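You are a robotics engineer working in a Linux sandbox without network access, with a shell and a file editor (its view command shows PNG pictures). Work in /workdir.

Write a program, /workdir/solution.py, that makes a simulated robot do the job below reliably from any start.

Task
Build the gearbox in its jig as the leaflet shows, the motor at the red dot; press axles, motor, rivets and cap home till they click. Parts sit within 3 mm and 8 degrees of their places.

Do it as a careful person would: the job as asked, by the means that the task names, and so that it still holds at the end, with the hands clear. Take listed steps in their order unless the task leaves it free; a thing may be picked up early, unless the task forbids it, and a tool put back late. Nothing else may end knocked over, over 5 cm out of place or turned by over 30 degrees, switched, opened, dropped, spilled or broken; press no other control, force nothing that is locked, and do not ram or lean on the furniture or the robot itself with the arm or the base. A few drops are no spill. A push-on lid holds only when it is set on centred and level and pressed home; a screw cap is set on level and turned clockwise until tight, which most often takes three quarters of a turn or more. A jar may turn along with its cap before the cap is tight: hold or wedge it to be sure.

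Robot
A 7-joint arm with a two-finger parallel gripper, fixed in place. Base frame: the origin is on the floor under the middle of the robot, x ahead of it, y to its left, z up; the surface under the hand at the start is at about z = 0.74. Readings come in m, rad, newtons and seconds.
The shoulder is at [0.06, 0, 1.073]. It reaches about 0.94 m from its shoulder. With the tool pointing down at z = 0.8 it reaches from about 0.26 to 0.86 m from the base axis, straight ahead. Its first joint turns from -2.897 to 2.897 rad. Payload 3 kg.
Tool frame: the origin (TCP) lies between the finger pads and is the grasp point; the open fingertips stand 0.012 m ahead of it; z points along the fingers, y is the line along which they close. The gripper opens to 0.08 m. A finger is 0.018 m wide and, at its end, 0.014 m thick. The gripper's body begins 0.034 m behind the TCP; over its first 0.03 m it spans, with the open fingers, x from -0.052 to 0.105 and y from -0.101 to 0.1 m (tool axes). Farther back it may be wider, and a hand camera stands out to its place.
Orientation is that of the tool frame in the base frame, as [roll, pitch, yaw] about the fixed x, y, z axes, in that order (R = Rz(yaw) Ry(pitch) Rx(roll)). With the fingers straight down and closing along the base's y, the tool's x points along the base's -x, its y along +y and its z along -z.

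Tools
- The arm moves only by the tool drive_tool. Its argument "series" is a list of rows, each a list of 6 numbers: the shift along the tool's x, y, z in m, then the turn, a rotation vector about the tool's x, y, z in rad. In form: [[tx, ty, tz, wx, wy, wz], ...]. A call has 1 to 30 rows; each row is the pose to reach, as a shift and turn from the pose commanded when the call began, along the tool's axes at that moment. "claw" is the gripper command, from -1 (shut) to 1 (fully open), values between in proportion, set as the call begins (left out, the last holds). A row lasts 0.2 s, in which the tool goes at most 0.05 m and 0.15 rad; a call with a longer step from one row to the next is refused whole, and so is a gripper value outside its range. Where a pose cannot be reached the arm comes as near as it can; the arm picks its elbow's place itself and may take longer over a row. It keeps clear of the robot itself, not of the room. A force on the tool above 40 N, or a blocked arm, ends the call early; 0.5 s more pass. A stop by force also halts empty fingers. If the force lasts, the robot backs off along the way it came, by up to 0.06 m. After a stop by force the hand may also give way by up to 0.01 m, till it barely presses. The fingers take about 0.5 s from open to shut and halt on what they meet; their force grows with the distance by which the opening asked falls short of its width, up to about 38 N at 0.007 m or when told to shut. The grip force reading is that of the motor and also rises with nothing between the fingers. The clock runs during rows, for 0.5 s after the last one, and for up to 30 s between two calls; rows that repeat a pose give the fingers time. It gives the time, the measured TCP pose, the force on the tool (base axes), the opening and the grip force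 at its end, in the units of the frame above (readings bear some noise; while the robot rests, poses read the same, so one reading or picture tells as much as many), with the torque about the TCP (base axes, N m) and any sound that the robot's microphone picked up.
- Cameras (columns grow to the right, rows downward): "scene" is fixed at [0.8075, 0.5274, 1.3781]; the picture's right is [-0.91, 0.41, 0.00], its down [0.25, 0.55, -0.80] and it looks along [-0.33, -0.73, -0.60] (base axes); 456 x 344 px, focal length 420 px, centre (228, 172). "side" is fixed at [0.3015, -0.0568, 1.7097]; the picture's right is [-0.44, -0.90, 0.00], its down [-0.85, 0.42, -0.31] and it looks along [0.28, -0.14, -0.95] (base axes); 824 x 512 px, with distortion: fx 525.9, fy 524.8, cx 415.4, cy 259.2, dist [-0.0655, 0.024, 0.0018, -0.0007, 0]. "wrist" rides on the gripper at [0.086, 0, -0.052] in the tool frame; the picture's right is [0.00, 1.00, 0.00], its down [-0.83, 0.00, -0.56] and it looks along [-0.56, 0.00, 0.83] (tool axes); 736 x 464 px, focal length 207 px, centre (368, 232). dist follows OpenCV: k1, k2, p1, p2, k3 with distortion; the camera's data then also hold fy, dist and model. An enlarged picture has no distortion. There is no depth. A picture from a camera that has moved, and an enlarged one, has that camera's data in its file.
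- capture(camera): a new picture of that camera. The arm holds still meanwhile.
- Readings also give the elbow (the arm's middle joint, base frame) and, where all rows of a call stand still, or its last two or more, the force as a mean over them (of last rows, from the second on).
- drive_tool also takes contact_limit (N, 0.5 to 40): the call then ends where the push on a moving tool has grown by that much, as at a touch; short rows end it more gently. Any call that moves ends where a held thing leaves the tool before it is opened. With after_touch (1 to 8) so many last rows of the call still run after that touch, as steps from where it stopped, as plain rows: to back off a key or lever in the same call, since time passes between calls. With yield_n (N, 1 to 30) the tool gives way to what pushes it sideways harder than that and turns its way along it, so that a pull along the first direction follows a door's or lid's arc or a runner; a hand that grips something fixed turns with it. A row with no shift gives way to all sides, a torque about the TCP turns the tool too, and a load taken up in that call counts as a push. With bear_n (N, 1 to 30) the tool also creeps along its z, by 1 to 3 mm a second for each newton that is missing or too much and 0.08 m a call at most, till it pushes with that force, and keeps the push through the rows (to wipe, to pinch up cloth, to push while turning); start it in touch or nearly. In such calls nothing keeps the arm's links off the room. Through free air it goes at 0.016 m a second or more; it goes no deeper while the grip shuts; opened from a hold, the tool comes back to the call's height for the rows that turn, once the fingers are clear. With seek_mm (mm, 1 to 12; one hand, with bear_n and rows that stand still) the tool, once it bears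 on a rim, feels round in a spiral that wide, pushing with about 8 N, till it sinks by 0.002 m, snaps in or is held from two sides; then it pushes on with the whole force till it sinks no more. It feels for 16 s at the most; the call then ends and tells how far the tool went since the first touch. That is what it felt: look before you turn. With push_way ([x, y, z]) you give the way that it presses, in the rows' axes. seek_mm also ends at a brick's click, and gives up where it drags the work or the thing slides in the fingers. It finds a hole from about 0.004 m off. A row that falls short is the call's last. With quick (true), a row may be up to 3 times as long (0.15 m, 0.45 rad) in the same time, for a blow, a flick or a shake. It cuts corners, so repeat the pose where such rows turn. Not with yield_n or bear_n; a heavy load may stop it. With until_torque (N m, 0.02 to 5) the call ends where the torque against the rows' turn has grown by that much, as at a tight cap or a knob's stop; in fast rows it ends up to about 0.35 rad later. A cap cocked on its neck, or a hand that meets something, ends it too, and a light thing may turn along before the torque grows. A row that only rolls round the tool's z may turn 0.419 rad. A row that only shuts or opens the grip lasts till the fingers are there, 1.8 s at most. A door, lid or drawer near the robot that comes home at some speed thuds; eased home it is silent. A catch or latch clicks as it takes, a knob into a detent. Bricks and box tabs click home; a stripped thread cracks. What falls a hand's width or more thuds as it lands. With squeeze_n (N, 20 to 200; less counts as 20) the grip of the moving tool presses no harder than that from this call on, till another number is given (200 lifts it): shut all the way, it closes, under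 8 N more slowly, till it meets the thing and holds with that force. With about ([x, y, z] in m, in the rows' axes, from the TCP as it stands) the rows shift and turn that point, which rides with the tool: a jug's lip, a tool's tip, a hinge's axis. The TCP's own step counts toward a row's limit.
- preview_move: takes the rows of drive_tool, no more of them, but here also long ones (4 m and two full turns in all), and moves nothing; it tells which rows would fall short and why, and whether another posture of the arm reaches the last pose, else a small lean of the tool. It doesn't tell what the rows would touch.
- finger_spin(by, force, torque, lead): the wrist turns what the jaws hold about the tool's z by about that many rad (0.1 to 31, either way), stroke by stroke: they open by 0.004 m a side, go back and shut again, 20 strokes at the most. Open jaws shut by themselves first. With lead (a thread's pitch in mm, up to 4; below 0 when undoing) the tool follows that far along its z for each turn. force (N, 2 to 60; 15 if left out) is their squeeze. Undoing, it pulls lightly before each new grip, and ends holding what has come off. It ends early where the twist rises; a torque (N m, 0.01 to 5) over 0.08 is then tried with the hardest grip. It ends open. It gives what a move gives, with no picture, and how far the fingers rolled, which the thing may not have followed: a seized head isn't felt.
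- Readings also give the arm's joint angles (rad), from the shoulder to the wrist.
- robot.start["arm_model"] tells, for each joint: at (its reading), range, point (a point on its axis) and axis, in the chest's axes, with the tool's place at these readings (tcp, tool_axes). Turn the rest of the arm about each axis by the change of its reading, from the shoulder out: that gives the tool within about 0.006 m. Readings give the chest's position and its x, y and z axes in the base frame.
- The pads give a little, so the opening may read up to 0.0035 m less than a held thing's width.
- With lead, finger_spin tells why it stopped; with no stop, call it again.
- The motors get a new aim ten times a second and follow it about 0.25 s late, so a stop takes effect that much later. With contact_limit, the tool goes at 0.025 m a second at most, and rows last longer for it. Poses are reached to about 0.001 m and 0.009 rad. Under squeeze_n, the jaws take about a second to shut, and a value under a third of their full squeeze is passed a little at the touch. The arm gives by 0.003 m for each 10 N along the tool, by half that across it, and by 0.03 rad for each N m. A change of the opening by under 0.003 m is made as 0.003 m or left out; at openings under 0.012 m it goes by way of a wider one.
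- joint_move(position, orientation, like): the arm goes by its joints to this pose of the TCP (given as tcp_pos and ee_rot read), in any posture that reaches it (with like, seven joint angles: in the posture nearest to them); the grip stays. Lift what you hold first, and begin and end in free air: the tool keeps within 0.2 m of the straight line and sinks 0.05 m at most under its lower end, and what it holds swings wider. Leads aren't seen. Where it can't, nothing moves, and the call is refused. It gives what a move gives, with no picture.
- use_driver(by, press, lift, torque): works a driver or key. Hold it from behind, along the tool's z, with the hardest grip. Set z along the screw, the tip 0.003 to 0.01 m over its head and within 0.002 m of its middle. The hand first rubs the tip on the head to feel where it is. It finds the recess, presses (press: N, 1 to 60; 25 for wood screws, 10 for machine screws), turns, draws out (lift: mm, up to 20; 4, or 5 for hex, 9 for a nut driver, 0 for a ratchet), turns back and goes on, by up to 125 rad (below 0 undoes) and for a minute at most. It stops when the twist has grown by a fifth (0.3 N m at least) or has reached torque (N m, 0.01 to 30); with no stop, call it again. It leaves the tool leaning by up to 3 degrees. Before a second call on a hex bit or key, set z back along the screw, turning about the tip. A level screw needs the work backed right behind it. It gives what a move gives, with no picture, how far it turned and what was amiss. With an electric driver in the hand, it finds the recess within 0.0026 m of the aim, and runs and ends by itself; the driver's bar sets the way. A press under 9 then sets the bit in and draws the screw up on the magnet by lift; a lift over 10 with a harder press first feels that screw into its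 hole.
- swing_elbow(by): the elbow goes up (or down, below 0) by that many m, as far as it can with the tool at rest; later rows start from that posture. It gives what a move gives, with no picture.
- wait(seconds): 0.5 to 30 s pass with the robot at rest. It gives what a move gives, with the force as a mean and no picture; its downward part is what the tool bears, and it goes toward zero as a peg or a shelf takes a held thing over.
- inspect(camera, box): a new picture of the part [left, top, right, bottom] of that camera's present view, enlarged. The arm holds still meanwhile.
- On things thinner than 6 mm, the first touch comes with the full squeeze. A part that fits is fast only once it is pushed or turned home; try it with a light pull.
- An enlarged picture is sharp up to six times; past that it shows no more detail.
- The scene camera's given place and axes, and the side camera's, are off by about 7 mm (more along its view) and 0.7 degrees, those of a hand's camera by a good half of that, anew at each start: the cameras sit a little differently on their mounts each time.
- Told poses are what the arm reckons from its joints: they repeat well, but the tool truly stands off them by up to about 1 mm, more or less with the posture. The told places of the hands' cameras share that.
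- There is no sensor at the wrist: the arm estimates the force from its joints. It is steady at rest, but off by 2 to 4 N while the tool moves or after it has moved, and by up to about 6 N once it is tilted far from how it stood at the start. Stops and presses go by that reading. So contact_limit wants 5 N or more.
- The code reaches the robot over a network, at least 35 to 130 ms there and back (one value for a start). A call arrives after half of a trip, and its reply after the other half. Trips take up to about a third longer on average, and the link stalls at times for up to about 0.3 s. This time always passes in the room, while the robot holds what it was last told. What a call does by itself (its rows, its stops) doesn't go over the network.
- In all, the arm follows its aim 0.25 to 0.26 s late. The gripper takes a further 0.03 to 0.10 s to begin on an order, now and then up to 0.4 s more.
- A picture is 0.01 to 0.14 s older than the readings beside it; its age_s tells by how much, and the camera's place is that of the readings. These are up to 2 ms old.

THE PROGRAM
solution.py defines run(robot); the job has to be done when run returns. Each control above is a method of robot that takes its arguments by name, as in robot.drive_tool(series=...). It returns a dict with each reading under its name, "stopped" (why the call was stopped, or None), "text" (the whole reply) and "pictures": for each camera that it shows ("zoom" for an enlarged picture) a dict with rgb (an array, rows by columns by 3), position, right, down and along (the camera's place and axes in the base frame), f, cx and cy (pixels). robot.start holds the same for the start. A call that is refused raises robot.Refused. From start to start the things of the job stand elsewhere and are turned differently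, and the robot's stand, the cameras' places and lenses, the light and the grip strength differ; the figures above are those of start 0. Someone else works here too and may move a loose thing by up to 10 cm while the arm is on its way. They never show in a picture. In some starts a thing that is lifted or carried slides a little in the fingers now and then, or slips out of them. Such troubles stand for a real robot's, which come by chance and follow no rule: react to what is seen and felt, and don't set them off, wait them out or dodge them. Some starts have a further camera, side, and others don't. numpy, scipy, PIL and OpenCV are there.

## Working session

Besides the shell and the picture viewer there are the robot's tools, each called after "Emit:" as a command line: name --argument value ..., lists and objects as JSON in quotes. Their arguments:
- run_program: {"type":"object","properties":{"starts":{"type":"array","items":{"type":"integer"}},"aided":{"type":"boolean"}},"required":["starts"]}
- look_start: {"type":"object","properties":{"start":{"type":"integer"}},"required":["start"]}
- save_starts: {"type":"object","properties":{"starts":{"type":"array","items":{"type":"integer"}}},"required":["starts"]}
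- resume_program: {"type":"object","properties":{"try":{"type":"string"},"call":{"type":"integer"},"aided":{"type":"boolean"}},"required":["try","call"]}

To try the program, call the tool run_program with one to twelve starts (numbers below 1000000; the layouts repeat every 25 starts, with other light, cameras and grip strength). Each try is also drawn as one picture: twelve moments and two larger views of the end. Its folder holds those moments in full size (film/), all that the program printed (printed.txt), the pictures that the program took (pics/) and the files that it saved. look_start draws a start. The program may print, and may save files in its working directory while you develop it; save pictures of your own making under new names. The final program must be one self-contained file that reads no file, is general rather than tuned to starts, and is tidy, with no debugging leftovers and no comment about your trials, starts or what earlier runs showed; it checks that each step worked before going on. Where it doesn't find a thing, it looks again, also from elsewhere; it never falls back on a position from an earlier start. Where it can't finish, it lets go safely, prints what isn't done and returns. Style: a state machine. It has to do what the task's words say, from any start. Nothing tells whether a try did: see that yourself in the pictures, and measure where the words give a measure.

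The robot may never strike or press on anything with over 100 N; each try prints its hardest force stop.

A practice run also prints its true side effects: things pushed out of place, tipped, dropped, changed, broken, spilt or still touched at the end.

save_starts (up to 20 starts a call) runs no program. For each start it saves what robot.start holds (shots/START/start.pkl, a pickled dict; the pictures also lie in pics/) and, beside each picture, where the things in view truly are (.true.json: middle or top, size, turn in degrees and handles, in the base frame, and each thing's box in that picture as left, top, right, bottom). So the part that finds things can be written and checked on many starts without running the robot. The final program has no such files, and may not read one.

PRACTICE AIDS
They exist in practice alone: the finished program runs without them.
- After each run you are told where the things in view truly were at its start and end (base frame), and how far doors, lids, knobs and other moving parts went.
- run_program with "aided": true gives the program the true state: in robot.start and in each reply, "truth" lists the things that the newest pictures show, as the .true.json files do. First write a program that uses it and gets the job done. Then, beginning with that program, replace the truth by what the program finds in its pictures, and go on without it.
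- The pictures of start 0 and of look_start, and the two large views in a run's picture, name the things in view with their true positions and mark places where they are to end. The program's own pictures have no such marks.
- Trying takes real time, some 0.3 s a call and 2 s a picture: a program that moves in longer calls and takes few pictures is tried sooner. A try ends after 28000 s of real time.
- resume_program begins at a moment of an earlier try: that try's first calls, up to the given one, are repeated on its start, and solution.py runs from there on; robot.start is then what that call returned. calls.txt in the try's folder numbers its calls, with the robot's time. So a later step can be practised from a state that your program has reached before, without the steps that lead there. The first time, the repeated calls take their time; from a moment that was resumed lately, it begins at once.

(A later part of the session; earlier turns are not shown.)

```bash
cd /workdir; cat src/d_view.py src/e_arm.py
```

```text
# ---------------------------------------------------------------- pictures and model fitting

# The usual ln(red / green), ln(blue / green) and brightness of each colour, then how widely each varies.
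COLOURS = (
    ("mat", -0.83, -0.10, 65, 0.22, 0.13, 0.55),
    ("mat", -0.42, -0.10, 75, 0.13, 0.08, 0.40),
    ("beige", 0.11, -0.26, 130, 0.07, 0.08, 0.42),
    ("beige", 0.15, -0.32, 55, 0.08, 0.09, 0.35),
    ("pale", 0.02, -0.08, 160, 0.07, 0.07, 0.40),
    ("dark", 0.0, -0.03, 38, 0.15, 0.11, 0.42),
    ("sky", -0.27, 0.11, 144, 0.08, 0.07, 0.35),
    ("orange", 0.73, -1.15, 170, 0.17, 0.35, 0.50),
    ("red", 1.15, -0.10, 150, 0.35, 0.17, 0.50),
    ("yellow", 0.18, -1.35, 165, 0.09, 0.35, 0.45),
    ("brass", 0.25, -0.75, 140, 0.08, 0.20, 0.50),
    ("blue", -0.55, 0.59, 130, 0.20, 0.18, 0.50),
    ("green", -0.88, -0.68, 95, 0.25, 0.16, 0.45))
BOARD_RGB = (160, 144, 113)


def chroma(rgb):
    """Logarithms of red and of blue over green, and the brightness."""
    logs = np.log(rgb.astype(np.float32) + 4)
    return logs[..., 0] - logs[..., 1], logs[..., 2] - logs[..., 1], rgb.max(-1)


def fill_hull(image, pixels, value=1):
    outline = cv2.convexHull(np.round(np.clip(pixels, -1e4, 1e4) * 16).astype(np.int32))
    cv2.fillConvexPoly(image, outline, value, shift=4)


def disc(radius):
    return cv2.getStructuringElement(cv2.MORPH_ELLIPSE, (2 * round(radius) + 1,) * 2)


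class View:
    """One picture with the camera that took it."""

    def __init__(self, picture):
        self.rgb = picture["rgb"]
        self.size = self.rgb.shape[1::-1]
        self.f = picture["f"]
        self.centre = np.array([picture["cx"], picture["cy"]]) - 0.5
        axes = np.column_stack([picture["right"], picture["down"], picture["along"]])
        self.told = pose(picture["position"], Rotation.from_matrix(axes).as_matrix())
        self.pose = self.told
        self.hand = []
        self.gains = np.ones(3, np.float32)
        self.aside = False

    @cached_property
    def light(self):
        return cv2.GaussianBlur((self.rgb.astype(np.float32) / 255) ** 2.2, (0, 0), 0.7)

    @cached_property
    def labels(self):
        red, blue, bright = chroma(cv2.GaussianBlur(self.rgb.astype(np.float32), (0, 0), 0.9) * self.gains)
        level = np.log(bright + 1)
        return np.argmin([((red - r) / dr) ** 2 + ((blue - b) / db) ** 2 + ((level - math.log(v)) / dv) ** 2
                          + 2 * math.log(dr * db * dv) for _, r, b, v, dr, db, dv in COLOURS], 0).astype(np.uint8)

    def mask(self, *colours):
        return np.array([row[0] in colours for row in COLOURS], np.float32)[self.labels]

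    def covered(self, blocks, grow=1):
        """Which pixels some convex blocks cover."""
        image = np.zeros(self.size[::-1], np.uint8)
        for block in blocks:
            if ((block - self.eye) @ self.pose[:3, 2]).min() > 5 * MM:
                fill_hull(image, self.project(block))
        return cv2.dilate(image, disc(grow)) > 0

    @property
    def eye(self):
        return self.pose[:3, 3]

    def pixels(self, in_camera):
        return self.f * in_camera[..., :2] / np.maximum(in_camera[..., 2:], 1e-4) + self.centre

    def project(self, points):
        return self.pixels(apply(inv(self.pose), points))

    def rays(self, pixels):
        flat = (np.asarray(pixels, float) - self.centre) / self.f
        return np.concatenate([flat, np.ones_like(flat[..., :1])], -1) @ self.pose[:3, :3].T

    def on_level(self, pixels, z):
        rays = self.rays(pixels)
        return self.eye + rays * ((z - self.eye[2]) / np.minimum(rays[..., 2:], -1e-3))

    def holds(self, pixels, margin=2):
        return ((pixels > margin) & (pixels < np.array(self.size) - 1 - margin)).all(-1)


def sample(image, pixels):
    pixels = np.ascontiguousarray(pixels, np.float32)
    return cv2.remap(image, pixels[..., 0], pixels[..., 1], cv2.INTER_LINEAR, borderMode=cv2.BORDER_REPLICATE)


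def seen_edges(view, shape, T, others=(), camera=None, hand=True):
    """The edge points of a shape at T that a view shows, with their pixels and their normals there."""
    camera = view.pose if camera is None else camera
    eye = apply(inv(T), camera[:3, 3])
    points, tangents = shape.edges(eye)
    to_camera = inv(camera) @ T
    pixels = view.pixels(apply(to_camera, points))
    keep = view.holds(pixels, 4) & ~shape.hides(points, eye)
    for other, place in itertools.chain(view.hand if hand else (), others):
        relative = inv(place) @ T
        keep[keep] = ~other.hides(apply(relative, points[keep]), apply(relative, eye), 0.2 * MM)
    points, pixels = points[keep], pixels[keep]
    along = view.pixels(apply(to_camera, points + 1e-4 * tangents[keep])) - pixels
    length = np.linalg.norm(along, axis=1)
    keep = length > 0.25 * 1e-4 * view.f / np.linalg.norm(eye - points, axis=1)
    return points[keep], pixels[keep], (along / length[:, None])[keep][:, ::-1] * (1, -1)


def edge_peaks(view, pixels, normals, reach, count=4):
    """The strongest edges along each normal: their offsets in pixels, and their strengths from 0 to 1."""
    step = max(0.5, reach / 24)
    offsets = np.arange(-math.ceil(reach / step) - 2, math.ceil(reach / step) + 3) * step
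    line = pixels[:, None] + offsets[None, :, None] * normals[:, None]
    across = (normals[:, ::-1] * (1, -1))[:, None]
    colour = sum(sample(view.light, line + side * across) for side in (-2, -1, 0, 1, 2)) / 5
    colour = cv2.GaussianBlur(colour, (5, 1), 0.9)
    change = np.linalg.norm(colour[:, 2:] - colour[:, :-2], axis=2) / min(step, 1.0)
    level = colour[:, 1:-1].mean(2) + 1e-4
    relative = change / (2.2 * (level + 0.08 * level ** 0.55))
    left, middle, right = change[:, :-2], change[:, 1:-1], change[:, 2:]
    height = np.where((middle >= left) & (middle > right), relative[:, 1:-1], 0)
    best = np.argsort(-height, axis=1)[:, :count]
    left, middle, right, height = (np.take_along_axis(a, best, 1) for a in (left, middle, right, height))
    shift = 0.5 * (left - right) / np.minimum(left - 2 * middle + right, -1e-6)
    floor = 0.035 + 1.5 * np.percentile(relative, 25)
    strength = height ** 3 / (height ** 3 + floor ** 3) * (0.7 + 0.3 * height / (height.max(1, keepdims=True) + 1e-6))
    return offsets[best + 2] + np.clip(shift, -1, 1) * step, strength


def fit_edges(scene, start, spread, widths):
    """Fits parameters so that model edges meet picture edges.

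    scene(x) lists (view, shape, pose, others, camera pose); start and spread are the prior; widths are
    the search widths in mm, round by round. Returns the parameters and the share of edges that were met.
    """
    x = np.array(start, float)
    spread = np.asarray(spread, float)
    met = 0.0
    for width in widths:
        items = scene(x)
        probes = [scene(x + 1e-5 * e) for e in np.eye(len(x))]
        groups = []
        for k, (view, shape, T, others, camera) in enumerate(items):
            points, pixels, normals = seen_edges(view, shape, T, others, camera)
            if len(points) < 4:
                continue
            scale = view.f * MM / np.median(apply(inv(camera) @ T, points)[:, 2])
            sigma = max(width * scale, 1.0)
            slopes = [((view.pixels(apply(inv(p[k][4]) @ p[k][2], points)) - pixels) * normals).sum(1) / 1e-5
                      for p in probes]
            groups.append((np.column_stack(slopes), *edge_peaks(view, pixels, normals, 2.5 * sigma),
                           np.full(len(points), sigma)))
        if not groups:
            return x, 0.0
        J, peaks, strength, sigma = (np.concatenate(g) for g in zip(*groups))
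        step = np.zeros(len(x))
        for _ in range(4):
            miss = peaks - (J @ step)[:, None]
            likely = strength * np.exp(-0.5 * (miss / sigma[:, None]) ** 2)
            weights = likely / (likely.sum(1, keepdims=True) + 0.25)
            total = weights.sum(1) / sigma ** 2
            A = J.T @ (J * total[:, None]) + np.diag(spread ** -2.0)
            b = J.T @ ((weights * peaks).sum(1) / sigma ** 2) + (start - x) / spread ** 2
            step = np.linalg.solve(A, b)
        x = x + step
        met = float(likely.max(1).mean())
    return x, met


def fit_pose(views, kind, T, spread, widths, others=(), axes=np.eye(3)):
    """Fits a thing's pose; spread is the prior in mm and degrees, along and about the axes.

    How large a thing looks tells its distance only to a hundredth, so a lone camera may move along its view.
    A gear's teeth are fitted too, but how they stand is no part of its pose.
    """
    centre = at(T, z=kind.height / 2)
    spread = np.r_[np.array(spread[:3]) * MM, np.array(spread[3:]) * DEG,
                   0.01 if len(views) == 1 else 1e-6, 5 * DEG if kind.toothed else 1e-6]

    def placed(x):
        return pose(centre + axes @ x[:3], rot(axes @ x[3:6])) @ moved(T, -centre)

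    def scene(x):
        return [(v, kind.toothed or kind.shape, placed(x) @ flat_pose(0, 0, 0, x[7]), others,
                 moved(v.pose, x[6] * (centre - v.eye))) for v in views]

    x, met = max((fit_edges(scene, np.r_[np.zeros(7), phase * DEG], spread, widths)
                  for phase in np.arange(0, max(kind.pitch, 1), 3.34)), key=lambda fit: fit[1])
    return placed(x), met
# ---------------------------------------------------------------- the arm

DOWN = np.diag([-1.0, 1.0, -1.0])


def turn_matrices(axis, angles):
    K = np.cross(np.eye(3), axis)
    return np.eye(3) + np.sin(angles)[:, None, None] * K + (1 - np.cos(angles))[:, None, None] * (K @ K)


def tool_axes(yaw, lean=(0.0, 0.0, 0.0)):
    """The fingers point down, with the camera on the side of -x turned by yaw; then the tool turns by lean."""
    return rot(lean) @ rot(EZ * yaw) @ DOWN


def yaw_and_lean(R):
    across = np.cross(-EZ, R[:3, 2])
    lean = unit(across) * angle_between(-EZ, R[:3, 2])
    return heading(rot(-lean) @ R[:3, :3] @ DOWN), lean


class Kinematics:
    """The arm's joints, from the model that the robot gives of itself."""

    def __init__(self, start):
        model = start["arm_model"]
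        chest = pose(start["chest position"], np.array(start["chest axes"]).T)
        self.rest = np.array(model["at"])
        self.limits = np.array(model["range"])
        self.points = apply(chest, model["point"])
        self.axes = unit(np.array(model["axis"]) @ chest[:3, :3].T)
        self.tool = chest @ pose(model["tcp"], Rotation.from_matrix(np.array(model["tool_axes"]).T).as_matrix())
        self.shoulder = self.points[0]

    def forward(self, q):
        """The tool's axes and place, and each joint's point and axis, for rows of joint angles."""
        R, p = np.tile(np.eye(3), (len(q), 1, 1)), np.zeros((len(q), 3))
        points, axes = [], []
        for point, axis, angles in zip(self.points, self.axes, (q - self.rest).T):
            points.append(R @ point + p)
            axes.append(R @ axis)
            R = R @ turn_matrices(axis, angles)
            p = points[-1] - R @ point
        return R @ self.tool[:3, :3], R @ self.tool[:3, 3] + p, np.stack(points, 1), np.stack(axes, 1)

    def bearing(self, p):
        return np.arctan2(p[..., 1] - self.shoulder[1], p[..., 0] - self.shoulder[0])

    def solve(self, goals):
        """Joint angles with the elbow up, their least distance from a limit, and the joints' points."""
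        goals = np.asarray(goals)
        bearing = self.bearing(goals[:, :3, 3] - 0.2 * goals[:, :3, 2])
        q = np.tile([0.0, 0.5, 0.0, 1.7, 0.0, 0.95, 0.0], (len(goals), 1))
        q[:, 0] = bearing
        q[:, 6] = bearing - np.arctan2(-goals[:, 1, 0] - goals[:, 0, 1], goals[:, 1, 1] - goals[:, 0, 0])
        free = [0, 1, 3, 4, 5, 6]
        for _ in range(16):
            R, p, points, axes = self.forward(q)
            miss = np.hstack([goals[:, :3, 3] - p,
                              0.3 * Rotation.from_matrix(goals[:, :3, :3] @ R.transpose(0, 2, 1)).as_rotvec()])
            J = np.concatenate([np.cross(axes, p[:, None] - points), 0.3 * axes], 2)[:, free]
            step = np.linalg.solve(J @ J.transpose(0, 2, 1) + 1e-4 * np.eye(6), J @ miss[..., None])[..., 0]
            q[:, free] += step / np.maximum(1, np.abs(step).max(1, keepdims=True) / 0.4)
            q[:, 3] = np.maximum(q[:, 3], 0.5)
        middle = self.limits.mean(1)
        q = middle + wrap(q - middle)
        room = np.minimum(q - self.limits[:, 0], self.limits[:, 1] - q).min(1)
        room = np.minimum(room, q[:, 3] - 0.55)
        return q, np.where(np.linalg.norm(miss, axis=1) < 1e-3, room, -1.0), points


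class Arm:
    """Moves the tool through poses in the base frame and keeps track of the pose that it aims at."""

    def __init__(self, robot):
        self.robot = robot
        self.joints = Kinematics(robot.start)
        self.reading = robot.start
        self.aim = self.pose
        self.doubt = 1.0
        self.clicked = False    # whether a part has snapped in since this was last cleared
        self.popped = False     # whether a part has come out of its snap since then

    @property
    def pose(self):
        return pose(self.reading["tcp_pos"], Rotation.from_euler("xyz", self.reading["ee_rot"]).as_matrix())

    @property
    def gap(self):
        return self.reading["finger_gap"]

    def drive(self, poses, gap=None, loaded=False, **options):
        """One call through the poses; tells why it was stopped, if it was."""
        steps = [inv(self.aim) @ T for T in poses]
        if gap is not None:
            options["claw"] = float(np.clip(gap / 0.04 - 1, -1, 1))
        self.reading = self.robot.drive_tool(series=[[*S[:3, 3], *rotvec(S)] for S in steps], **options)
        for sound in re.findall("snap|click|pop", str(self.reading.get("heard"))):
            self.popped |= sound == "pop" and not self.clicked
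            self.clicked = sound != "pop"
        stopped, now = self.reading["stopped"], self.pose
        pressed = loaded or "contact_limit" in options
        if not stopped and not pressed and self.off(poses[-1]) > 1:
            stopped = "fell short"
        if stopped:
            self.aim, self.doubt = now, 2.0
        elif pressed:
            self.aim = poses[-1]
        else:
            share = self.doubt / (self.doubt + 1)
            error = np.r_[now[:3, 3] - poses[-1][:3, 3], rotvec(now @ inv(poses[-1]))]
            self.aim, self.doubt = nudged(poses[-1], share * error), share + 0.03
        return stopped

    def off(self, T):
        """How far the tool stands from a pose, as a share of what is usual at most."""
        now = self.pose
        return max(distance(now[:3, 3], T[:3, 3]) / (3 * MM), np.linalg.norm(rotvec(now @ inv(T))) / (1.5 * DEG))

    def follow(self, poses, **options):
        poses = list(poses)
        while poses:
            turned = np.cumsum([np.linalg.norm(rotvec(inv(a) @ b)) for a, b in zip([self.aim] + poses, poses)])
            count = min(30, int((turned < 2.8).sum()))
            stopped = self.drive(poses[:count], **options)
            if stopped:
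                return stopped
            poses = poses[count:]
        return None

    def path(self, goals, speed=0.04):
        """Evenly timed poses from the present aim through the goals, setting off and arriving gently."""
        stations = [self.aim, *goals]
        q = self.joints.solve(stations)[0]
        q[0] = self.reading["joint angles"]
        knots = []
        for T, angles in zip(stations, q):
            yaw, lean = yaw_and_lean(T)
            unwound = angles[0] + angles[2] - angles[6]
            offset = T[:3, 3] - self.joints.shoulder
            knots.append([math.hypot(*offset[:2]), self.joints.bearing(T[:3, 3]), offset[2],
                          unwound + wrap(yaw - unwound), *lean[:2]])
        knots = np.array(knots)
        change = np.diff(knots, axis=0)
        shift = np.linalg.norm(change[:, :3] * np.column_stack([np.ones(len(change)), knots[1:, 0], np.ones(len(change))]), axis=1)
        turn = np.abs(change[:, 3]) + np.linalg.norm(change[:, 4:], axis=1)
        rows = np.maximum(np.maximum(shift / speed, turn / 0.135), 1e-3)
        times = np.r_[0, np.cumsum(rows)]
        count = math.ceil(times[-1])
        even = np.linspace(0, times[-1], count + 1)
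        eased = np.convolve(np.r_[0, even, times[-1], times[-1]], [0.25, 0.5, 0.25], "valid")
        poses = []
        for t in eased:
            reach, bearing, height, yaw, *lean = (np.interp(t, times, column) for column in knots.T)
            poses.append(pose(self.joints.shoulder + reach * direction(bearing) + height * EZ, tool_axes(yaw, (*lean, 0))))
        return poses

    def move(self, *goals, speed=0.04, rest=0, **options):
        poses = self.path(goals, speed)
        return self.follow(poses + poses[-1:] * rest, **options)

    def creep(self, goal, limit=8.0, step=1.0 * MM):
        """Goes straight to a pose in short rows; stops at a touch."""
        origin = self.aim
        change = np.r_[goal[:3, 3] - origin[:3, 3], rotvec(goal @ inv(origin))]
        count = max(1, math.ceil(np.linalg.norm(change[:3]) / step))
        return self.follow([nudged(origin, change * (i + 1) / count) for i in range(count)], contact_limit=limit)

    def press(self, force, travel):
        """Presses down till it clicks, has gone so far or bears with the force; then takes the load off.

        Under a load the tool gives way upward and outward, so the aim goes down and inward.
        """
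        start, top, unloaded = self.aim, self.pose[2, 3], self.reading["force"][2]
        inward = -direction(self.joints.bearing(start[:3, 3]))
        depth = sunk = 0.0
        for _ in range(9):
            missing = force - (self.reading["force"][2] - unloaded)
            if missing < 1.5 or self.clicked or sunk > travel:
                break
            depths = depth + min(0.35 * missing, 4.0) * MM * np.array([0.3, 0.65, 1, 1])
            if self.drive([moved(start, 0.25 * (d - sunk) * inward - d * EZ) for d in depths], loaded=True):
                return top - self.pose[2, 3]
            depth, sunk = depths[-1], top - self.pose[2, 3]
        self.drive([moved(start, -sunk * EZ)] * 2, loaded=True)
        return sunk

    def grip(self, gap):
        return self.drive([self.aim], gap=gap, loaded=True)
```

```bash
cd /workdir; cat src/f_plan.py src/g_eyes.py
```

```text
# ---------------------------------------------------------------- room for the hand

def skin(sections, spacing):
    """Points over a body whose sections across z are rectangles (z, x0, x1, y0, y1); the first one is its face."""
    sections = np.array(sections, float)
    points = []
    for i, (a, b) in enumerate(zip(sections, sections[1:])):
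        for t in np.linspace(0, 1, math.ceil(abs(b[0] - a[0]) / (1.5 * spacing)) + 1)[min(i, 1):]:
            z, x0, x1, y0, y1 = a + t * (b - a)
            xs, ys = (np.linspace(lo, hi, math.ceil(abs(hi - lo) / spacing) + 1) for lo, hi in ((x0, x1), (y0, y1)))
            points += [(x, y, z) for x in xs for y in ys
                       if z == sections[0, 0] or x in (xs[0], xs[-1]) or y in (ys[0], ys[-1])]
    return np.array(points) * MM


def finger_points(shut, opened):
    """The space that both fingers sweep between two openings (mm)."""
    inner, outer = shut / 2, opened / 2
    one = np.vstack([skin([(12, -9, 9, inner, outer + 14), (-2, -9, 9, inner, outer + 18)], 3.5),
                     skin([(-8, -10, 10, inner, outer + 21), (-20, -10.5, 10.5, inner, outer + 26)], 6)])
    return np.vstack([one, one * (1, -1, 1)])


BODY = np.vstack([
    skin([(-36, -20, 20, -98, 98), (-50, -22, 22, -102, 102)], 11),
    skin([(-70, -26, 26, -104, 104), (-126, -33, 33, -104, 104)], 26),
    skin([(-45, -52, -20, -19, 19), (-85, -52, -20, -19, 19)], 11),
    skin([(-49, 86, 93, -14, 14), (-59, 72, 105, -14, 14), (-72, 70, 111, -14, 14), (-90, 50, 100, -14, 14)], 11),
    *(circle(14) * 58 * MM - EZ * depth * MM for depth in range(120, 300, 35))])
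WRIST_BALL = 75 * MM * np.vstack([circle(8), circle(6) * 0.7 - 0.7 * EZ, -EZ])


class Relief:
    """The height of everything round a place, widened by each of some margins."""

    def __init__(self, heights, origin, cell, margins):
        self.origin, self.cell = origin, cell
        self.maps = [cv2.dilate(heights, disc(margin * MM / cell)) for margin in margins]

    def room(self, points):
        """For each margin, by how much the rows of points stay above everything."""
        cells = ((points[..., :2] - self.origin) / self.cell + 0.5).astype(np.int32).clip(0, len(self.maps[0]) - 1)
        index = cells[..., 1] * len(self.maps[0]) + cells[..., 0]
        return [(points[..., 2] - heights.ravel()[index]).min(-1) for heights in self.maps]


def carried(tools, points):
    return points.astype(np.float32) @ tools[:, :3, :3].transpose(0, 2, 1).astype(np.float32) + \
        tools[:, None, :3, 3].astype(np.float32)


class Site:
    """Rates poses of the tool near one place: how well the arm reaches them and how much room the hand has."""

    def __init__(self, joints, near, far):
        self.joints, self.near, self.far = joints, near, far

    def reach(self, tools):
        keys = np.round(np.hstack([tools[:, :3, 3] / (8 * MM), tools[:, :3, 1:3].reshape(-1, 6) * 40]))
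        _, first, back = np.unique(keys, axis=0, return_index=True, return_inverse=True)
        q, room, points = self.joints.solve(tools[first])
        balls = np.concatenate([(points[:, 5] + t * (points[:, 3] - points[:, 5]))[:, None] + WRIST_BALL
                                for t in (0.0, 0.25, 0.5)], 1)
        cost = (np.maximum(0.35 - room, 0) / 0.25) ** 2 + (np.maximum(np.abs(q[:, 4]) - 1.7, 0) / 0.5) ** 2
        return np.where((room > 0.06) & (self.far.room(balls)[0] > 0), cost, np.inf)[back.ravel()]

    def body(self, tools):
        tight, wide = self.far.room(carried(tools, BODY))
        return np.where(tight > 2.4 * MM, 0.4 * (wide < 2.4 * MM) + np.maximum(1 - tight / (8 * MM), 0) * 0.4, np.inf)

    def fingers(self, tools, points):
        rooms = np.array(self.near.room(carried(tools, points))) < 0.6 * MM
        return np.where(rooms[0], np.inf, 0.8 * rooms[1] + 0.3 * rooms[2])

    def aloft(self, tools, points):
        return np.where(self.far.room(carried(tools, points))[1] > 10 * MM, 0.0, np.inf)

    def rate(self, tools, points, aloft=False):
        shape = tools.shape[:-2]
        tools = tools.reshape(-1, 4, 4)
        tilt = np.arccos(np.clip(-tools[:, 2, 2], -1, 1))
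        bearing = self.joints.bearing(tools[:, :3, 3])
        turned = 1 + tools[:, 0, 0] * np.cos(bearing) + tools[:, 1, 0] * np.sin(bearing)
        cost = np.where(tilt < 60 * DEG, 0.6 * (tilt / (30 * DEG)) ** 2 + 0.12 * turned, np.inf)
        for test in (self.reach, self.body, lambda rows: (self.aloft if aloft else self.fingers)(rows, points)):
            left = np.isfinite(cost)
            if left.any():
                cost[left] += test(tools[left])
        return cost.reshape(shape)


# ---------------------------------------------------------------- grasps

OPENING = 6.0
LEANS = np.array([0, 4, 8, 12, 16, 20, 25, 30, 34, 38, 42, 45, 48, 50, 52]) * DEG
PAD_CORNERS = np.array([(x, 0, z) for x in (-9, 9) for z in (12, -6)]) * MM


@dataclass
class Grasp:
    cost: float
    tool: np.ndarray        # where the tool takes the part
    part: np.ndarray        # the part's pose at that moment
    width: float
    rough: bool = False         # good only to move the part to a free spot
    goal: object = None
    spot: np.ndarray = None     # the part's pose when it is let go


def tilt_of(T):
    return angle_between(T[:3, 2], EZ)


def spins(centre, count):
    """Turns about the upright line through a point."""
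    return np.array([pose(centre) @ flat_pose(0, 0, 0, a) @ pose(-centre) for a in np.arange(count) * 2 * math.pi / count])


def settled(kind, T, within=5):
    """A part's pose, stood plumb where it is so within some degrees; a round one with its y level."""
    middle, axis = at(T, z=kind.height / 2), T[:3, 2]
    if abs(axis[2]) > math.cos(within * DEG) and not kind.length:
        axis = EZ * np.sign(axis[2])
    return pose(middle - axis * kind.height / 2 * MM, frame_along(axis, -EZ if kind.round else T[:3, 0]))


def closings(kind, T):
    """The ways to close on a part: direction, width, the points that the pads may meet, their weight, a cost."""
    zs = np.arange(kind.band[0] + 0.25, kind.band[1], 0.5)
    line = np.outer(zs, EZ) * MM
    share = 0.5 / min(9.0, kind.band[1] - kind.band[0])
    plumb = abs(T[2, 2]) > math.cos(5 * DEG)
    if kind.length:
        strip = np.vstack([line + EX * x * MM for x in np.arange(-kind.length / 2, kind.length / 2, 2)])
        ways = [(T[:3, 1], kind.width, strip, share / 8, 0.0)]
    elif kind is MOTOR and plumb:
        ways = [(T[:3, :3] @ direction(a * DEG), 20, line, share, c) for a, c in ((90, 0.0), (65, 0.4), (115, 0.4))]
        ways.append((T[:3, 0], 14.5, line, share, 0.2))
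    elif kind is MOTOR:
        across = unit(np.cross(EZ, T[:3, 2]))
        ways = [(across, 20, line, share, 0.0) if abs(across @ T[:3, 1]) > 0.75 else (T[:3, 0], 14.5, line, share, 0.3)]
    else:
        ways = [(T[:3, 1], kind.width, line, share, 0.0)]
    if abs(T[2, 2]) < 0.35 and not kind.length and not kind.shelf:
        face = np.vstack([circle(12) * r * MM for r in (0.6, 1.4)]) + EZ * kind.height / 2 * MM
        ways.append((T[:3, 2], kind.height, face, 1 / 24, 1.5))
    if kind.round and plumb:
        return ways
    return [(side * way[0], *way[1:]) for way in ways for side in SIDES]


def holds(kind, T, closing, patch, weight):
    """Poses of the tool that close along one direction on a part, and the cost of each for its grip."""
    patch = apply(T, patch)
    middle = patch.mean(0)
    base = frame_along(np.cross(np.cross(closing, -EZ), closing), np.cross(closing, -EZ))
    ahead, down = base[:, 0], base[:, 2]
    lowest = (apply(T, kind.shape.corners) @ down).max()
    if kind.shelf and T[2, 2] > 0.99:
        lowest = at(T, z=kind.shelf) @ down
    span = np.abs((patch - middle) @ ahead).max() / MM
    shifts = np.arange(-60, 61, 10.0) if kind.length else np.arange(-24, 24.1, 1.5)
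    shifts = shifts[np.abs(shifts) < span + (0 if kind.length else 7)]
    rises = np.r_[-4, -2, 0.8, 1.6, 2.6, 4, 5.5, 7, 8.5, np.arange(10, 28, 2)]
    tools = []
    for lean in np.r_[-LEANS[:0:-1], LEANS]:
        R = base @ rot(EY * lean)
        corners = PAD_CORNERS @ R.T
        centre = R @ np.array([-5.5 * np.sin(2 * lean), 0, 7]) * MM
        for shift, rise in itertools.product(shifts, rises):
            depth = lowest - rise * MM - (corners @ down).max() - middle @ down
            tools.append(pose(middle + ahead * (shift * MM - centre @ ahead) + down * depth, R))
    tools = np.array(tools)
    seen = np.einsum("hpi,hij->hpj", patch - tools[:, None, :3, 3], tools[:, :3, :3]) / MM
    inside = np.minimum(np.minimum(9 - np.abs(seen[..., 0]), 12 - seen[..., 2]), seen[..., 2] + 6)
    cover = np.clip(inside / 2, 0, 1) * weight
    share = cover.sum(1)
    contact = (cover[..., None] * seen).sum(1) / np.maximum(share, 1e-9)[:, None]
    cost = 3 * (1 - np.minimum(share, 1)) ** 2 + 0.3 * (contact[:, 0] / 6) ** 2 + 0.2 * ((contact[:, 2] - 6) / 6) ** 2
    body = np.einsum("hpi,hij->hpj", apply(T, kind.shape.corners) - tools[:, None, :3, 3], tools[:, :3, :3]) / MM
    good = (share > 0.25) & (body[..., 2].min(1) > -31)
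    if kind.length:
        cost += (((tools[:, :3, 3] - middle) @ ahead) / (40 * MM)) ** 2
    if kind.shelf:
        good &= ((carried(tools, PAD_CORNERS) - T[:3, 3]) @ T[:3, 2]).min(1) > (kind.shelf + 0.6) * MM
    return tools[good], cost[good]


def ways_to_take(kind, T, site):
    """For each way of closing, the holds that have room, cheapest first."""
    T = settled(kind, T)
    turns = spins(T[:3, 3], 24 if kind.round and abs(T[2, 2]) > 0.9999 else 1)
    for closing, width, patch, weight, extra in closings(kind, T):
        tools, cost = holds(kind, T, closing, patch, weight)
        if len(tools):
            rated = site.rate(turns @ tools[:, None], finger_points(width, width + OPENING))
            cost = cost + extra + rated.min(1) + (closing[2] / 0.2) ** 2
            best = rated.argmin(1)
            order = [i for i in np.argsort(cost) if np.isfinite(cost[i])]
            yield [Grasp(cost[i], turns[best[i]] @ tools[i], turns[best[i]] @ T, width) for i in order]


def rough_ways(kind, T, site):
    """Holds that leave the part's pose in the hand in doubt: the case by a post, a small part askew."""
    if kind is CASE:
        for place in POSTS:
            for grasps in ways_to_take(POST, T @ pose(np.r_[place, 0] * MM), site):
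                yield [Grasp(g.cost, g.tool, T, g.width, True) for g in grasps]
    elif not kind.length and tilt_of(T) > 5 * DEG:
        corners = apply(T, kind.shape.corners)
        for angle in np.arange(0, 360, 20) * DEG:
            closing = direction(angle)
            across = corners @ closing
            centre = at(T, z=kind.height / 2)
            centre += closing * ((across.max() + across.min()) / 2 - centre @ closing)
            patch = apply(inv(T), centre + np.array(list(itertools.product((-1, 1), repeat=3))) * MM)
            tools, cost = holds(kind, T, closing, patch, 1 / 8)
            width = np.ptp(across) / MM
            if len(tools):
                cost = cost + site.rate(tools, finger_points(width, width + OPENING))
                yield [Grasp(cost[i], tools[i], T, width, True) for i in np.argsort(cost) if np.isfinite(cost[i])]


def cheapest_move(ways, goal, site, best=None):
    """The grasp, and the pose among a goal's, that together cost least, or else the best so far."""
    for grasps in ways:
        for first in range(0, len(grasps), 40):
            batch = grasps[first:first + 40]
            if best and batch[0].cost + goal.costs.min() >= best.cost:
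                break
            width = batch[0].width
            in_part = np.array([inv(g.part) @ g.tool for g in batch])
            cost = site.rate(goal.poses @ in_part[:, None], finger_points(width, width + OPENING - 2)) + goal.costs
            cost += np.array([g.cost for g in batch])[:, None]
            i, j = np.unravel_index(cost.argmin(), cost.shape)
            if cost[i, j] < (best.cost if best else np.inf):
                best = replace(batch[i], cost=cost[i, j], goal=goal, spot=goal.poses[j])
    return best


# ---------------------------------------------------------------- the hand's camera

def finger_poses(tool, gap):
    return [tool @ pose((0, side * gap / 2, 0), np.column_stack([side * EY, EZ, side * EX])) for side in SIDES]


def finger_edges(gap):
    """The edges of the fingertips that show best, in the tool's frame."""
    shape = Shape(0.5)
    for side, ends in itertools.product(SIDES, (
            ((8, 1.5, 10.3), (8, 12.5, 10.3)), ((8.75, 9.35, -5), (8.75, 9.35, 8)), ((8.75, 14.2, -5), (8.75, 14.15, 7)),
            ((8.75, 2, -5.5), (8.75, 8, -5.5)), ((-8.75, 1.5, -5.5), (-8.75, 7.5, -5.5)), ((7, 8.1, -5.5), (-7, 8.1, -5.5)))):
        shape.line(*((x, side * (y + gap / 2 / MM), z) for x, y, z in ends))
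    return shape


class Eyes:
    """Takes pictures with the wrist camera and knows how that camera truly sits on the hand."""

    def __init__(self, robot, arm):
        self.robot, self.arm = robot, arm
        self.lens = View(robot.start["pictures"]["wrist"])
        self.mount = inv(arm.pose) @ self.lens.told
        self.fix = np.eye(4)
        self.gains = np.ones(3, np.float32)
        self.adopt(self.lens)

    def camera(self, tool):
        return tool @ self.mount @ self.fix

    def adopt(self, view):
        view.tool = view.told @ inv(self.mount)
        view.gap = self.arm.gap
        view.hand = [(FINGER, T) for T in finger_poses(view.tool, view.gap)] + [(PALM, view.tool)]
        return self.correct(view)

    def correct(self, view):
        view.pose = view.told @ self.fix
        view.gains = self.gains
        return view

    def look(self, points, margin=0.0):
        """An enlarged picture that shows the points with a margin (m) round them."""
        local = apply(inv(self.camera(self.arm.pose)), np.atleast_2d(points))
        pixels, size = self.lens.pixels(local) + 0.5, np.array(self.lens.size)
        span = np.ptp(pixels, axis=0) + 2 * margin * self.lens.f / np.median(local[:, 2])
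        span = size * np.clip((span / size).max(), 1 / 6, 1)
        corner = np.clip((pixels.min(0) + pixels.max(0) - span) / 2, 0, size - span)
        reply = self.robot.inspect(camera="wrist", box=[*map(float, corner), *map(float, corner + span)])
        return self.adopt(View(reply["pictures"]["zoom"]))

    def look_down(self):
        """The part of the picture that is free of the hand."""
        width, height = self.lens.size
        box = np.array([0.206 * width, 0.037 * height, 0.794 * width, 0.625 * height])
        return self.adopt(View(self.robot.inspect(camera="wrist", box=box.tolist())["pictures"]["zoom"]))

    def look_at_fingers(self):
        view = self.look(np.vstack([apply(T, FINGER.blocks[0]) for T in finger_poses(self.arm.pose, self.arm.gap)]), 0.012)
        view.hand = []
        return view

    def fit_place(self, views):
        """Finds the camera's place on the hand from the fingers in a narrow and a wide opening."""
        shapes = [finger_edges(view.gap) for view in views]

        def scene(x, count=len(views)):
            return [(v, s, v.tool, (), v.told @ pose(x, self.fix[:3, :3])) for v, s in zip(views[:count], shapes)]

        best = (self.fix[:3, 3], 0.0)
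        for shift in sorted(itertools.product(range(-12, 13, 3), range(-12, 13, 3), (0, -8, 8)), key=np.linalg.norm):
            fit = fit_edges(lambda x: scene(x, 1), self.fix[:3, 3] + np.array(shift) * MM, [5 * MM] * 3, (2, 1.2, 0.7, 0.4))
            best = max(best, fit, key=lambda found: found[1])
            if best[1] > 0.8:
                break
        self.fix[:3, 3], met = fit_edges(scene, best[0], [5 * MM] * 3, (1.5, 1, 0.6, 0.4, 0.25, 0.15))
        return met

    def fit_turn(self, views, things, widths):
        """Finds the camera's turn on the hand from things that lie flat, and corrects their poses."""
        def poses(x):
            return [nudged(thing.pose, np.r_[step[:3], 0, 0, step[3]]) for thing, step in zip(things, x[3:].reshape(-1, 4))]

        def scene(x):
            fix = nudged(self.fix, np.r_[0, 0, 0, x[:3]])
            return [(v, thing.kind.shape, T, (), v.told @ fix) for thing, T in zip(things, poses(x)) for v in views]

        spread = np.r_[[0.5 * DEG] * 3, [8 * MM, 8 * MM, 4 * MM, 3 * DEG] * len(things)]
        x, met = fit_edges(scene, np.zeros(len(spread)), spread, widths)
        self.fix = nudged(self.fix, np.r_[0, 0, 0, x[:3]])
        for thing, T in zip(things, poses(x)):
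            thing.pose = T
        for view in views:
            self.correct(view)
        return met

    def balance(self, views, board):
        """Sets the colour gains from the board's known colour."""
        points = grid(board.pose, (-140, 140), (-40, 30), 4, 6)
        seen = np.vstack([sample(v.rgb, v.project(points))[v.holds(v.project(points))] for v in views])
        self.gains[:] = BOARD_RGB / np.median(seen, axis=0)
```

```bash
cd /workdir; cat src/h_find.py
```

```text
# ---------------------------------------------------------------- finding large things

TABLE = 0.74
FIELD = (-560, 360), (-520, 260)        # the part of the bench that is searched, in mm from the board


def grid(T, xs, ys, cell, z=0.0):
    """Points over a rectangle that is given in mm in the frame T."""
    x, y = np.meshgrid(np.arange(*xs, cell), np.arange(*ys, cell))
    return apply(T, np.dstack([x, y, 0 * x + z]) * MM)


def shares(views, masks, points):
    """In what share of the views that show them the points lie in the masks."""
    total, count = 0.0, 0.01
    for view, mask in zip(views, masks):
        pixels = view.project(points)
        shown = view.holds(pixels)
        total, count = total + shown * sample(mask.astype(np.float32), pixels), count + shown
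    return (total / count).astype(np.float32)


def best_rectangle(inside, around, halves, cell, step):
    """Where a rectangle best fills one map and is framed by another: score, row and column, angle."""
    reach = int((math.hypot(*halves) + 30) / cell)
    x, y = np.meshgrid(*[np.arange(-reach, reach + 1) * cell] * 2)
    best = (-np.inf,)
    for angle in np.arange(0, 180, step) * DEG:
        outside = np.maximum(np.abs(x * math.cos(angle) + y * math.sin(angle)) - halves[0],
                             np.abs(y * math.cos(angle) - x * math.sin(angle)) - halves[1])
        score = sum(cv2.filter2D(values, -1, (kernel / kernel.sum()).astype(np.float32), borderType=cv2.BORDER_CONSTANT)
                    for values, kernel in ((inside, outside < 0), (around, (outside > 0) & (outside < 20))))
        best = max(best, (float(score.max()), np.unravel_index(score.argmax(), score.shape), angle))
    return best


def spot_board(views, frame, xs, ys, cell, step):
    """The beige board on its green mat, with its y pointing away from the robot: a score up to 2 and a pose."""
    points = grid(frame, xs, ys, cell, 4)
    colours = [chroma(view.rgb) for view in views]
    beige = shares(views, [(r > -0.03) & (r < 0.3) & (b > -0.5) & (b < -0.12) & (v > 60) for r, b, v in colours], points)
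    mat = shares(views, [(r < -0.45) & (b > -0.35) & (b < 0.15) for r, b, _ in colours], points)
    score, index, angle = best_rectangle(1.2 * beige, 0.8 * (mat - beige), (155, 85), cell, step)
    x, y, _ = points[index]
    angle += heading(frame)
    return score, flat_pose(x, y, TABLE, angle + math.pi * (np.cross(direction(angle), (x, y, 0))[2] < 0))


def spot_slab(kind, views, board, others):
    """The jig, the case or the plate: the share of its edges that were met, and its pose."""
    level, rise = {JIG: (8, 0), CASE: (8, 0), PLATE: (12, 9)}[kind]
    points = grid(board, *FIELD, 3, level)
    inside = shares(views, [evidence(view, kind.shape.colours[0], others) > 0 for view in views], points)
    _, index, angle = best_rectangle(inside, -inside, kind.shape.corners.max(0)[:2] / MM, 3, 4)
    fits = []
    for turn in (0, math.pi):
        T = flat_pose(*points[index][:2], board[2, 3] + rise * MM, heading(board) + angle + turn)
        T, _ = fit_pose(views, kind, T, (6, 6, 6, 0.01, 0.01, 5), (4, 2.5, 1.5))
        lean = 0.01 if kind is JIG else 3
        T, met = fit_pose(views, kind, T, (2, 2, 2, lean, lean, 2), (1.5, 1, 0.6, 0.4))
        dot = shares(views, [view.mask("red") for view in views], at(T, *RED_DOT)[None, None]).item() if kind is JIG else 0
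        fits.append((met + dot, met, T))
    return max(fits, key=lambda fit: fit[0])[1:]


class Clutter:
    """How high everything stands that is not of the kit: the wall, the leaflet, jars and other jigs."""
    CELL = 4

    def __init__(self, views, board, things, least):
        """What is narrower than least (mm) and not known is left out: it may be a part."""
        self.board = board
        points = grid(board, *FIELD, self.CELL)
        y = apply(inv(board), points)[..., 1] / MM
        blocks = [block for thing in things for block in thing.blocks]
        mats = [cv2.medianBlur(view.mask("mat"), 3) for view in views]
        ground = [mat + view.covered(blocks, 4) > 0 for mat, view in zip(mats, views)]
        blocked = cv2.morphologyEx(np.uint8(shares(views, ground, points) < 0.15), cv2.MORPH_OPEN, disc(2))
        blocked *= cv2.dilate(cv2.morphologyEx(blocked, cv2.MORPH_OPEN, disc(least / self.CELL / 2)), disc(6))
        heights = blocked * 120.0
        for z in range(114, 0, -6):
            heights[(blocked > 0) & (shares(views, ground, points + EZ * z * MM) > 0.15)] = z
        broad = cv2.dilate(cv2.morphologyEx(blocked, cv2.MORPH_OPEN, disc(11)), disc(6)) * blocked
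        leaning = np.cumsum(broad * (y > -100), axis=0) * self.CELL / math.tan(LEAFLET_LEAN)
        heights = np.where(broad, np.where(y > 85, np.minimum(leaning + 4, 400), 20), heights)
        outline = np.zeros_like(blocked)
        fill_hull(outline, np.argwhere(cv2.erode(np.uint8(shares(views, mats, points) > 0.6), disc(2)))[:, ::-1])
        nearest = ndimage.distance_transform_edt(1 - outline, return_distances=False, return_indices=True)
        rows, columns = np.indices(outline.shape) - nearest
        heights[(blocked > 0) & (columns > np.maximum(0.5 * np.abs(rows), 1)) & (broad > 0)] = 400
        self.heights = (heights * MM).astype(np.float32)

    def cells(self, points):
        return (apply(inv(self.board), points)[..., :2] / MM - (FIELD[0][0], FIELD[1][0])) / self.CELL

    def at(self, points):
        cells = self.cells(points).astype(np.float32)
        return cv2.remap(self.heights, cells[..., 0], cells[..., 1], cv2.INTER_NEAREST, borderMode=cv2.BORDER_REPLICATE)

    def mark(self, view):
        """Tells a view which of its pixels show clutter, where no part is to be looked for."""
        pixels = np.dstack(np.meshgrid(*[np.arange(1.5, size, 4) for size in view.size]))
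        hit = sum(self.at(view.on_level(pixels, self.board[2, 3] + z)) > z for z in np.arange(0, 50, 8) * MM)
        view.aside = cv2.resize(cv2.dilate(np.uint8(hit), disc(2)), view.size, interpolation=cv2.INTER_NEAREST) > 0
        return view


# ---------------------------------------------------------------- finding small parts

PATCH = 96


def evidence(view, colours, others, centre=None):
    """1 where a view shows the colours and -1 where not; 0 where other things explain either."""
    alike, before = [], []
    for thing in others:
        for block, shown in zip(thing.blocks, thing.kind.shape.colours):
            if set(shown) & set(colours):
                alike.append(block)
            if centre is not None and block[:, 2].max() > centre[2] - 3 * MM and \
                    np.linalg.norm((block - view.eye)[:, :2], axis=1).min() < distance(centre[:2], view.eye[:2]):
                before.append(block)
    hand = [apply(T, block) for shape, T in view.hand if shape is FINGER for block in shape.blocks]
    mask = view.mask(*colours)
    return mask * ~(view.covered(alike + hand, 2) | view.aside) - (1 - mask) * ~view.covered(before + hand)


class Patch:
    """A small square of a view round a place, in which poses of a part are scored by its colours and edges."""

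    def __init__(self, view, kind, centre, reach, others):
        self.view, self.kind, self.centre = view, kind, centre
        self.cell = (2 * (kind.radius + reach) + 6 * MM) / PATCH
        self.scale = (centre - view.eye) @ view.pose[:3, 2] / (view.f * self.cell)
        self.origin = view.project(centre) - PATCH / 2 / self.scale
        self.paints = sorted(set(kind.shape.colours) - {MIRROR}) + [MIRROR]
        layers = []
        for colours in self.paints[:-1]:
            shown = self.cut(evidence(view, colours, others, centre))
            layers += [shown, np.maximum(shown, 0)]
        level = np.log(self.cut(view.light, cv2.BORDER_REPLICATE) + 0.004)
        dx, dy = (cv2.Sobel(level, -1, *order) / 8 for order in ((1, 0), (0, 1)))
        power = (dx ** 2 + dy ** 2).sum(2)
        weight = 1 / (power + 0.002 + 4 * np.percentile(power, 30))
        layers += [cv2.GaussianBlur(part.sum(2) * weight, (0, 0), 0.8) for part in (dx ** 2 - dy ** 2, 2 * dx * dy)]
        self.layers = np.array(layers, np.float32)
        self.spectra = fft.rfft2(self.layers)

    def cut(self, image, border=cv2.BORDER_CONSTANT):
        if self.scale < 0.7:
            image = cv2.blur(image, (2 * int(0.5 / self.scale) + 1,) * 2)
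        warp = np.column_stack([np.eye(2), -self.origin]) * self.scale
        return cv2.warpAffine(image, warp, (PATCH, PATCH), borderMode=border)

    def pixels(self, points):
        return (self.view.project(points) - self.origin) * self.scale

    def kernels(self, T):
        shape = self.kind.shape
        drawn = np.zeros((PATCH, PATCH), np.uint8)
        blocks = [(apply(T, block), colours) for block, colours in zip(shape.blocks, shape.colours)]
        for block, colours in sorted(blocks, key=lambda b: -distance(b[0].mean(0), self.view.eye)):
            fill_hull(drawn, self.pixels(block), 1 + self.paints.index(colours))
        weights = np.array([(drawn == i).sum() for i in range(1, len(self.paints))]) ** 0.5
        kernels = []
        for i, weight in enumerate(weights):
            inside = (drawn == i + 1).astype(np.uint8)
            rim = (cv2.dilate(inside, disc(3 * MM / self.cell)) - inside) * (drawn != len(self.paints))
            share = weight / max(weights.sum(), 1)
            kernels += [inside * share / max(inside.sum(), 1), rim * -0.8 * share / max(rim.sum(), 1)]
        _, pixels, normals = seen_edges(self.view, shape, T, hand=False)
        cells = np.round((pixels - self.origin) * self.scale).astype(int).clip(0, PATCH - 1) @ (1, PATCH)
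        for part in (normals[:, 0] ** 2 - normals[:, 1] ** 2, 2 * normals[:, 0] * normals[:, 1]):
            kernels.append(np.bincount(cells, part, PATCH ** 2).reshape(PATCH, PATCH) / (len(cells) + 1))
        return np.array(kernels, np.float32)

    def colour_score(self, T):
        return float((self.kernels(T) * self.layers)[:-2].sum())

    def shifts(self, points):
        """For places of the part's middle, the indices into what scores() gives."""
        return np.round(self.pixels(points) - PATCH / 2).astype(int) % PATCH @ (1, PATCH)

    def scores(self, T):
        return fft.irfft2((self.spectra * fft.rfft2(self.kernels(T)).conj()).sum(0), (PATCH, PATCH)).ravel()


def attitudes(kind, leaning):
    """Turns in which a part may rest, each with a penalty for being unusual."""
    for tilt in np.arange(0, 91 if kind.flips or kind.shelf and not leaning else 181, 22.5 if leaning else 90):
        count = max(round((24 if tilt == 90 else 16) * math.sin(tilt * DEG)), 1 if kind.round else 12)
        rolls = (0, 60, 120) if leaning and not kind.round and 0 < tilt < 180 else (0,)
        for turn, roll in itertools.product(np.arange(count) * 2 * math.pi / count, rolls):
            if turn < math.pi or not (kind.flips and tilt == 90):
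                yield rot(EZ * turn) @ rot(EY * tilt * DEG) @ rot(EZ * roll * DEG), 0.04 * ((tilt % 90 != 0) + (roll != 0) + (tilt > 100))


def about_middle(kind, middle, R):
    return pose(middle - R[:, 2] * kind.height / 2 * MM, R)


def identify(kind, centre, views, others, floor, expected=None, close=True):
    """How a small part rests near a place: a score up to 1, and its pose."""
    reach = (12 if close else 8) * MM + 0.4 * kind.radius
    others = [thing for thing in others if thing.kind.length or thing.kind is BOARD or thing.kind is JIG
              or distance(thing.middle, centre) < 0.1]
    patches = [Patch(view, kind, centre, reach, others) for view in views]
    steps = np.arange(-reach, reach, patches[0].cell * 1.5)
    places = centre + np.stack(np.meshgrid(steps, steps, steps), -1).reshape(-1, 3)
    places = places[np.linalg.norm(places - centre, axis=1) < reach]
    shifts = [patch.shifts(places) for patch in patches]
    guesses = []
    for R, penalty in attitudes(kind, close):
        T = about_middle(kind, centre, R)
        score = sum(patch.scores(T)[index] for patch, index in zip(patches, shifts)) / len(patches) - penalty
        score -= places[:, 2] < centre[2] + floor - apply(T, kind.shape.corners)[:, 2].min() - 3 * MM
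        guesses.append((score.max(), about_middle(kind, places[score.argmax()], R)))
    guesses.sort(key=lambda guess: -guess[0])
    if not close:
        return guesses[0][0] / 1.6, guesses[0][1]
    starts = [] if expected is None else [expected]
    for _, T in guesses:
        if len(starts) < 5 and all(angle_between(T[:3, 2], other[:3, 2]) > 25 * DEG or other is expected for other in starts):
            starts.append(T)
    solids = [thing.solid for thing in others]

    def fitted(T, lean, bonus=0.0):
        T, met = fit_pose(views, kind, T, (2, 2, 2, lean, lean, 12), (1.2, 0.8, 0.5, 0.35, 0.25), solids)
        return 0.6 * met + 0.4 * np.mean([patch.colour_score(T) for patch in patches]) + bonus, T

    best = max((fitted(T, 12) for T in starts), key=lambda fit: fit[0])
    plumb = settled(kind, best[1], 15)
    return max(best, fitted(plumb, 0.01, 0.02), key=lambda fit: fit[0]) if abs(plumb[2, 2]) > 0.9999 else best


def likely_places(kind, views, board, others, levels, count):
    """The places where the views agree best on a part's colours."""
    colours = kind.shape.colours[0]
    masks = [evidence(view, colours, others) > 0 for view in views]
    size = {AXLE: 1.5, GEAR: 12, OUTPUT: 12}.get(kind, 0.3 * min(kind.width, kind.height))
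    maps = []
    for z in levels:
        share = shares(views, masks, grid(board, *FIELD, 1.5, z))
        score = cv2.GaussianBlur(share ** 2, (0, 0), size / 1.5) - 0.8 * cv2.GaussianBlur(share, (0, 0), kind.radius / MM)
        if kind is MOTOR:
            brass = shares(views, [evidence(view, kind.shape.colours[-1], others) > 0 for view in views], grid(board, *FIELD, 1.5, z))
            score = np.maximum(score, cv2.GaussianBlur(brass ** 2, (0, 0), 1.5) - cv2.GaussianBlur(brass, (0, 0), 8))
        maps.append(score)
    best, level = np.max(maps, 0), np.argmax(maps, 0)
    for _ in range(count):
        row, column = np.unravel_index(best.argmax(), best.shape)
        if best[row, column] < 0.08:
            return
        yield at(board, FIELD[0][0] + 1.5 * column, FIELD[1][0] + 1.5 * row, levels[level[row, column]])
        cv2.circle(best, (int(column), int(row)), round(kind.radius / MM / 1.5) + 1, 0, -1)


def nearest_views(views, point, count):
    shown = [view for view in views if view.holds(view.project(point), 15)]
    return sorted(shown, key=lambda view: distance(view.eye, point))[:count]


def find_parts(kind, count, views, board, others, levels, doubted):
    """Up to so many parts of a small kind, from views of the whole field; doubted places count for less."""
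    found = []
    for place in likely_places(kind, views, board, others, levels, 2 * count + 5):
        near = nearest_views(views, place, 3)
        if near:
            score, T = identify(kind, place, near, others, board[2, 3], close=False)
            part = Thing(kind, T)
            doubts = (len(near) < 2) + sum(distance(part.middle, other) < kind.radius + 4 * MM for other in doubted)
            covered = any(other.kind.width and other.hides(part.middle[None], part.middle + EZ)[0] for other in others)
            if score > 0.15 and not covered:
                found.append((score * 0.55 ** doubts, part))
    chosen = []
    for _, part in sorted(found, key=lambda entry: -entry[0]):
        if all(distance(part.middle, other.middle) > 1.1 * kind.radius for other in chosen):
            chosen.append(part)
    return chosen[:count]
```

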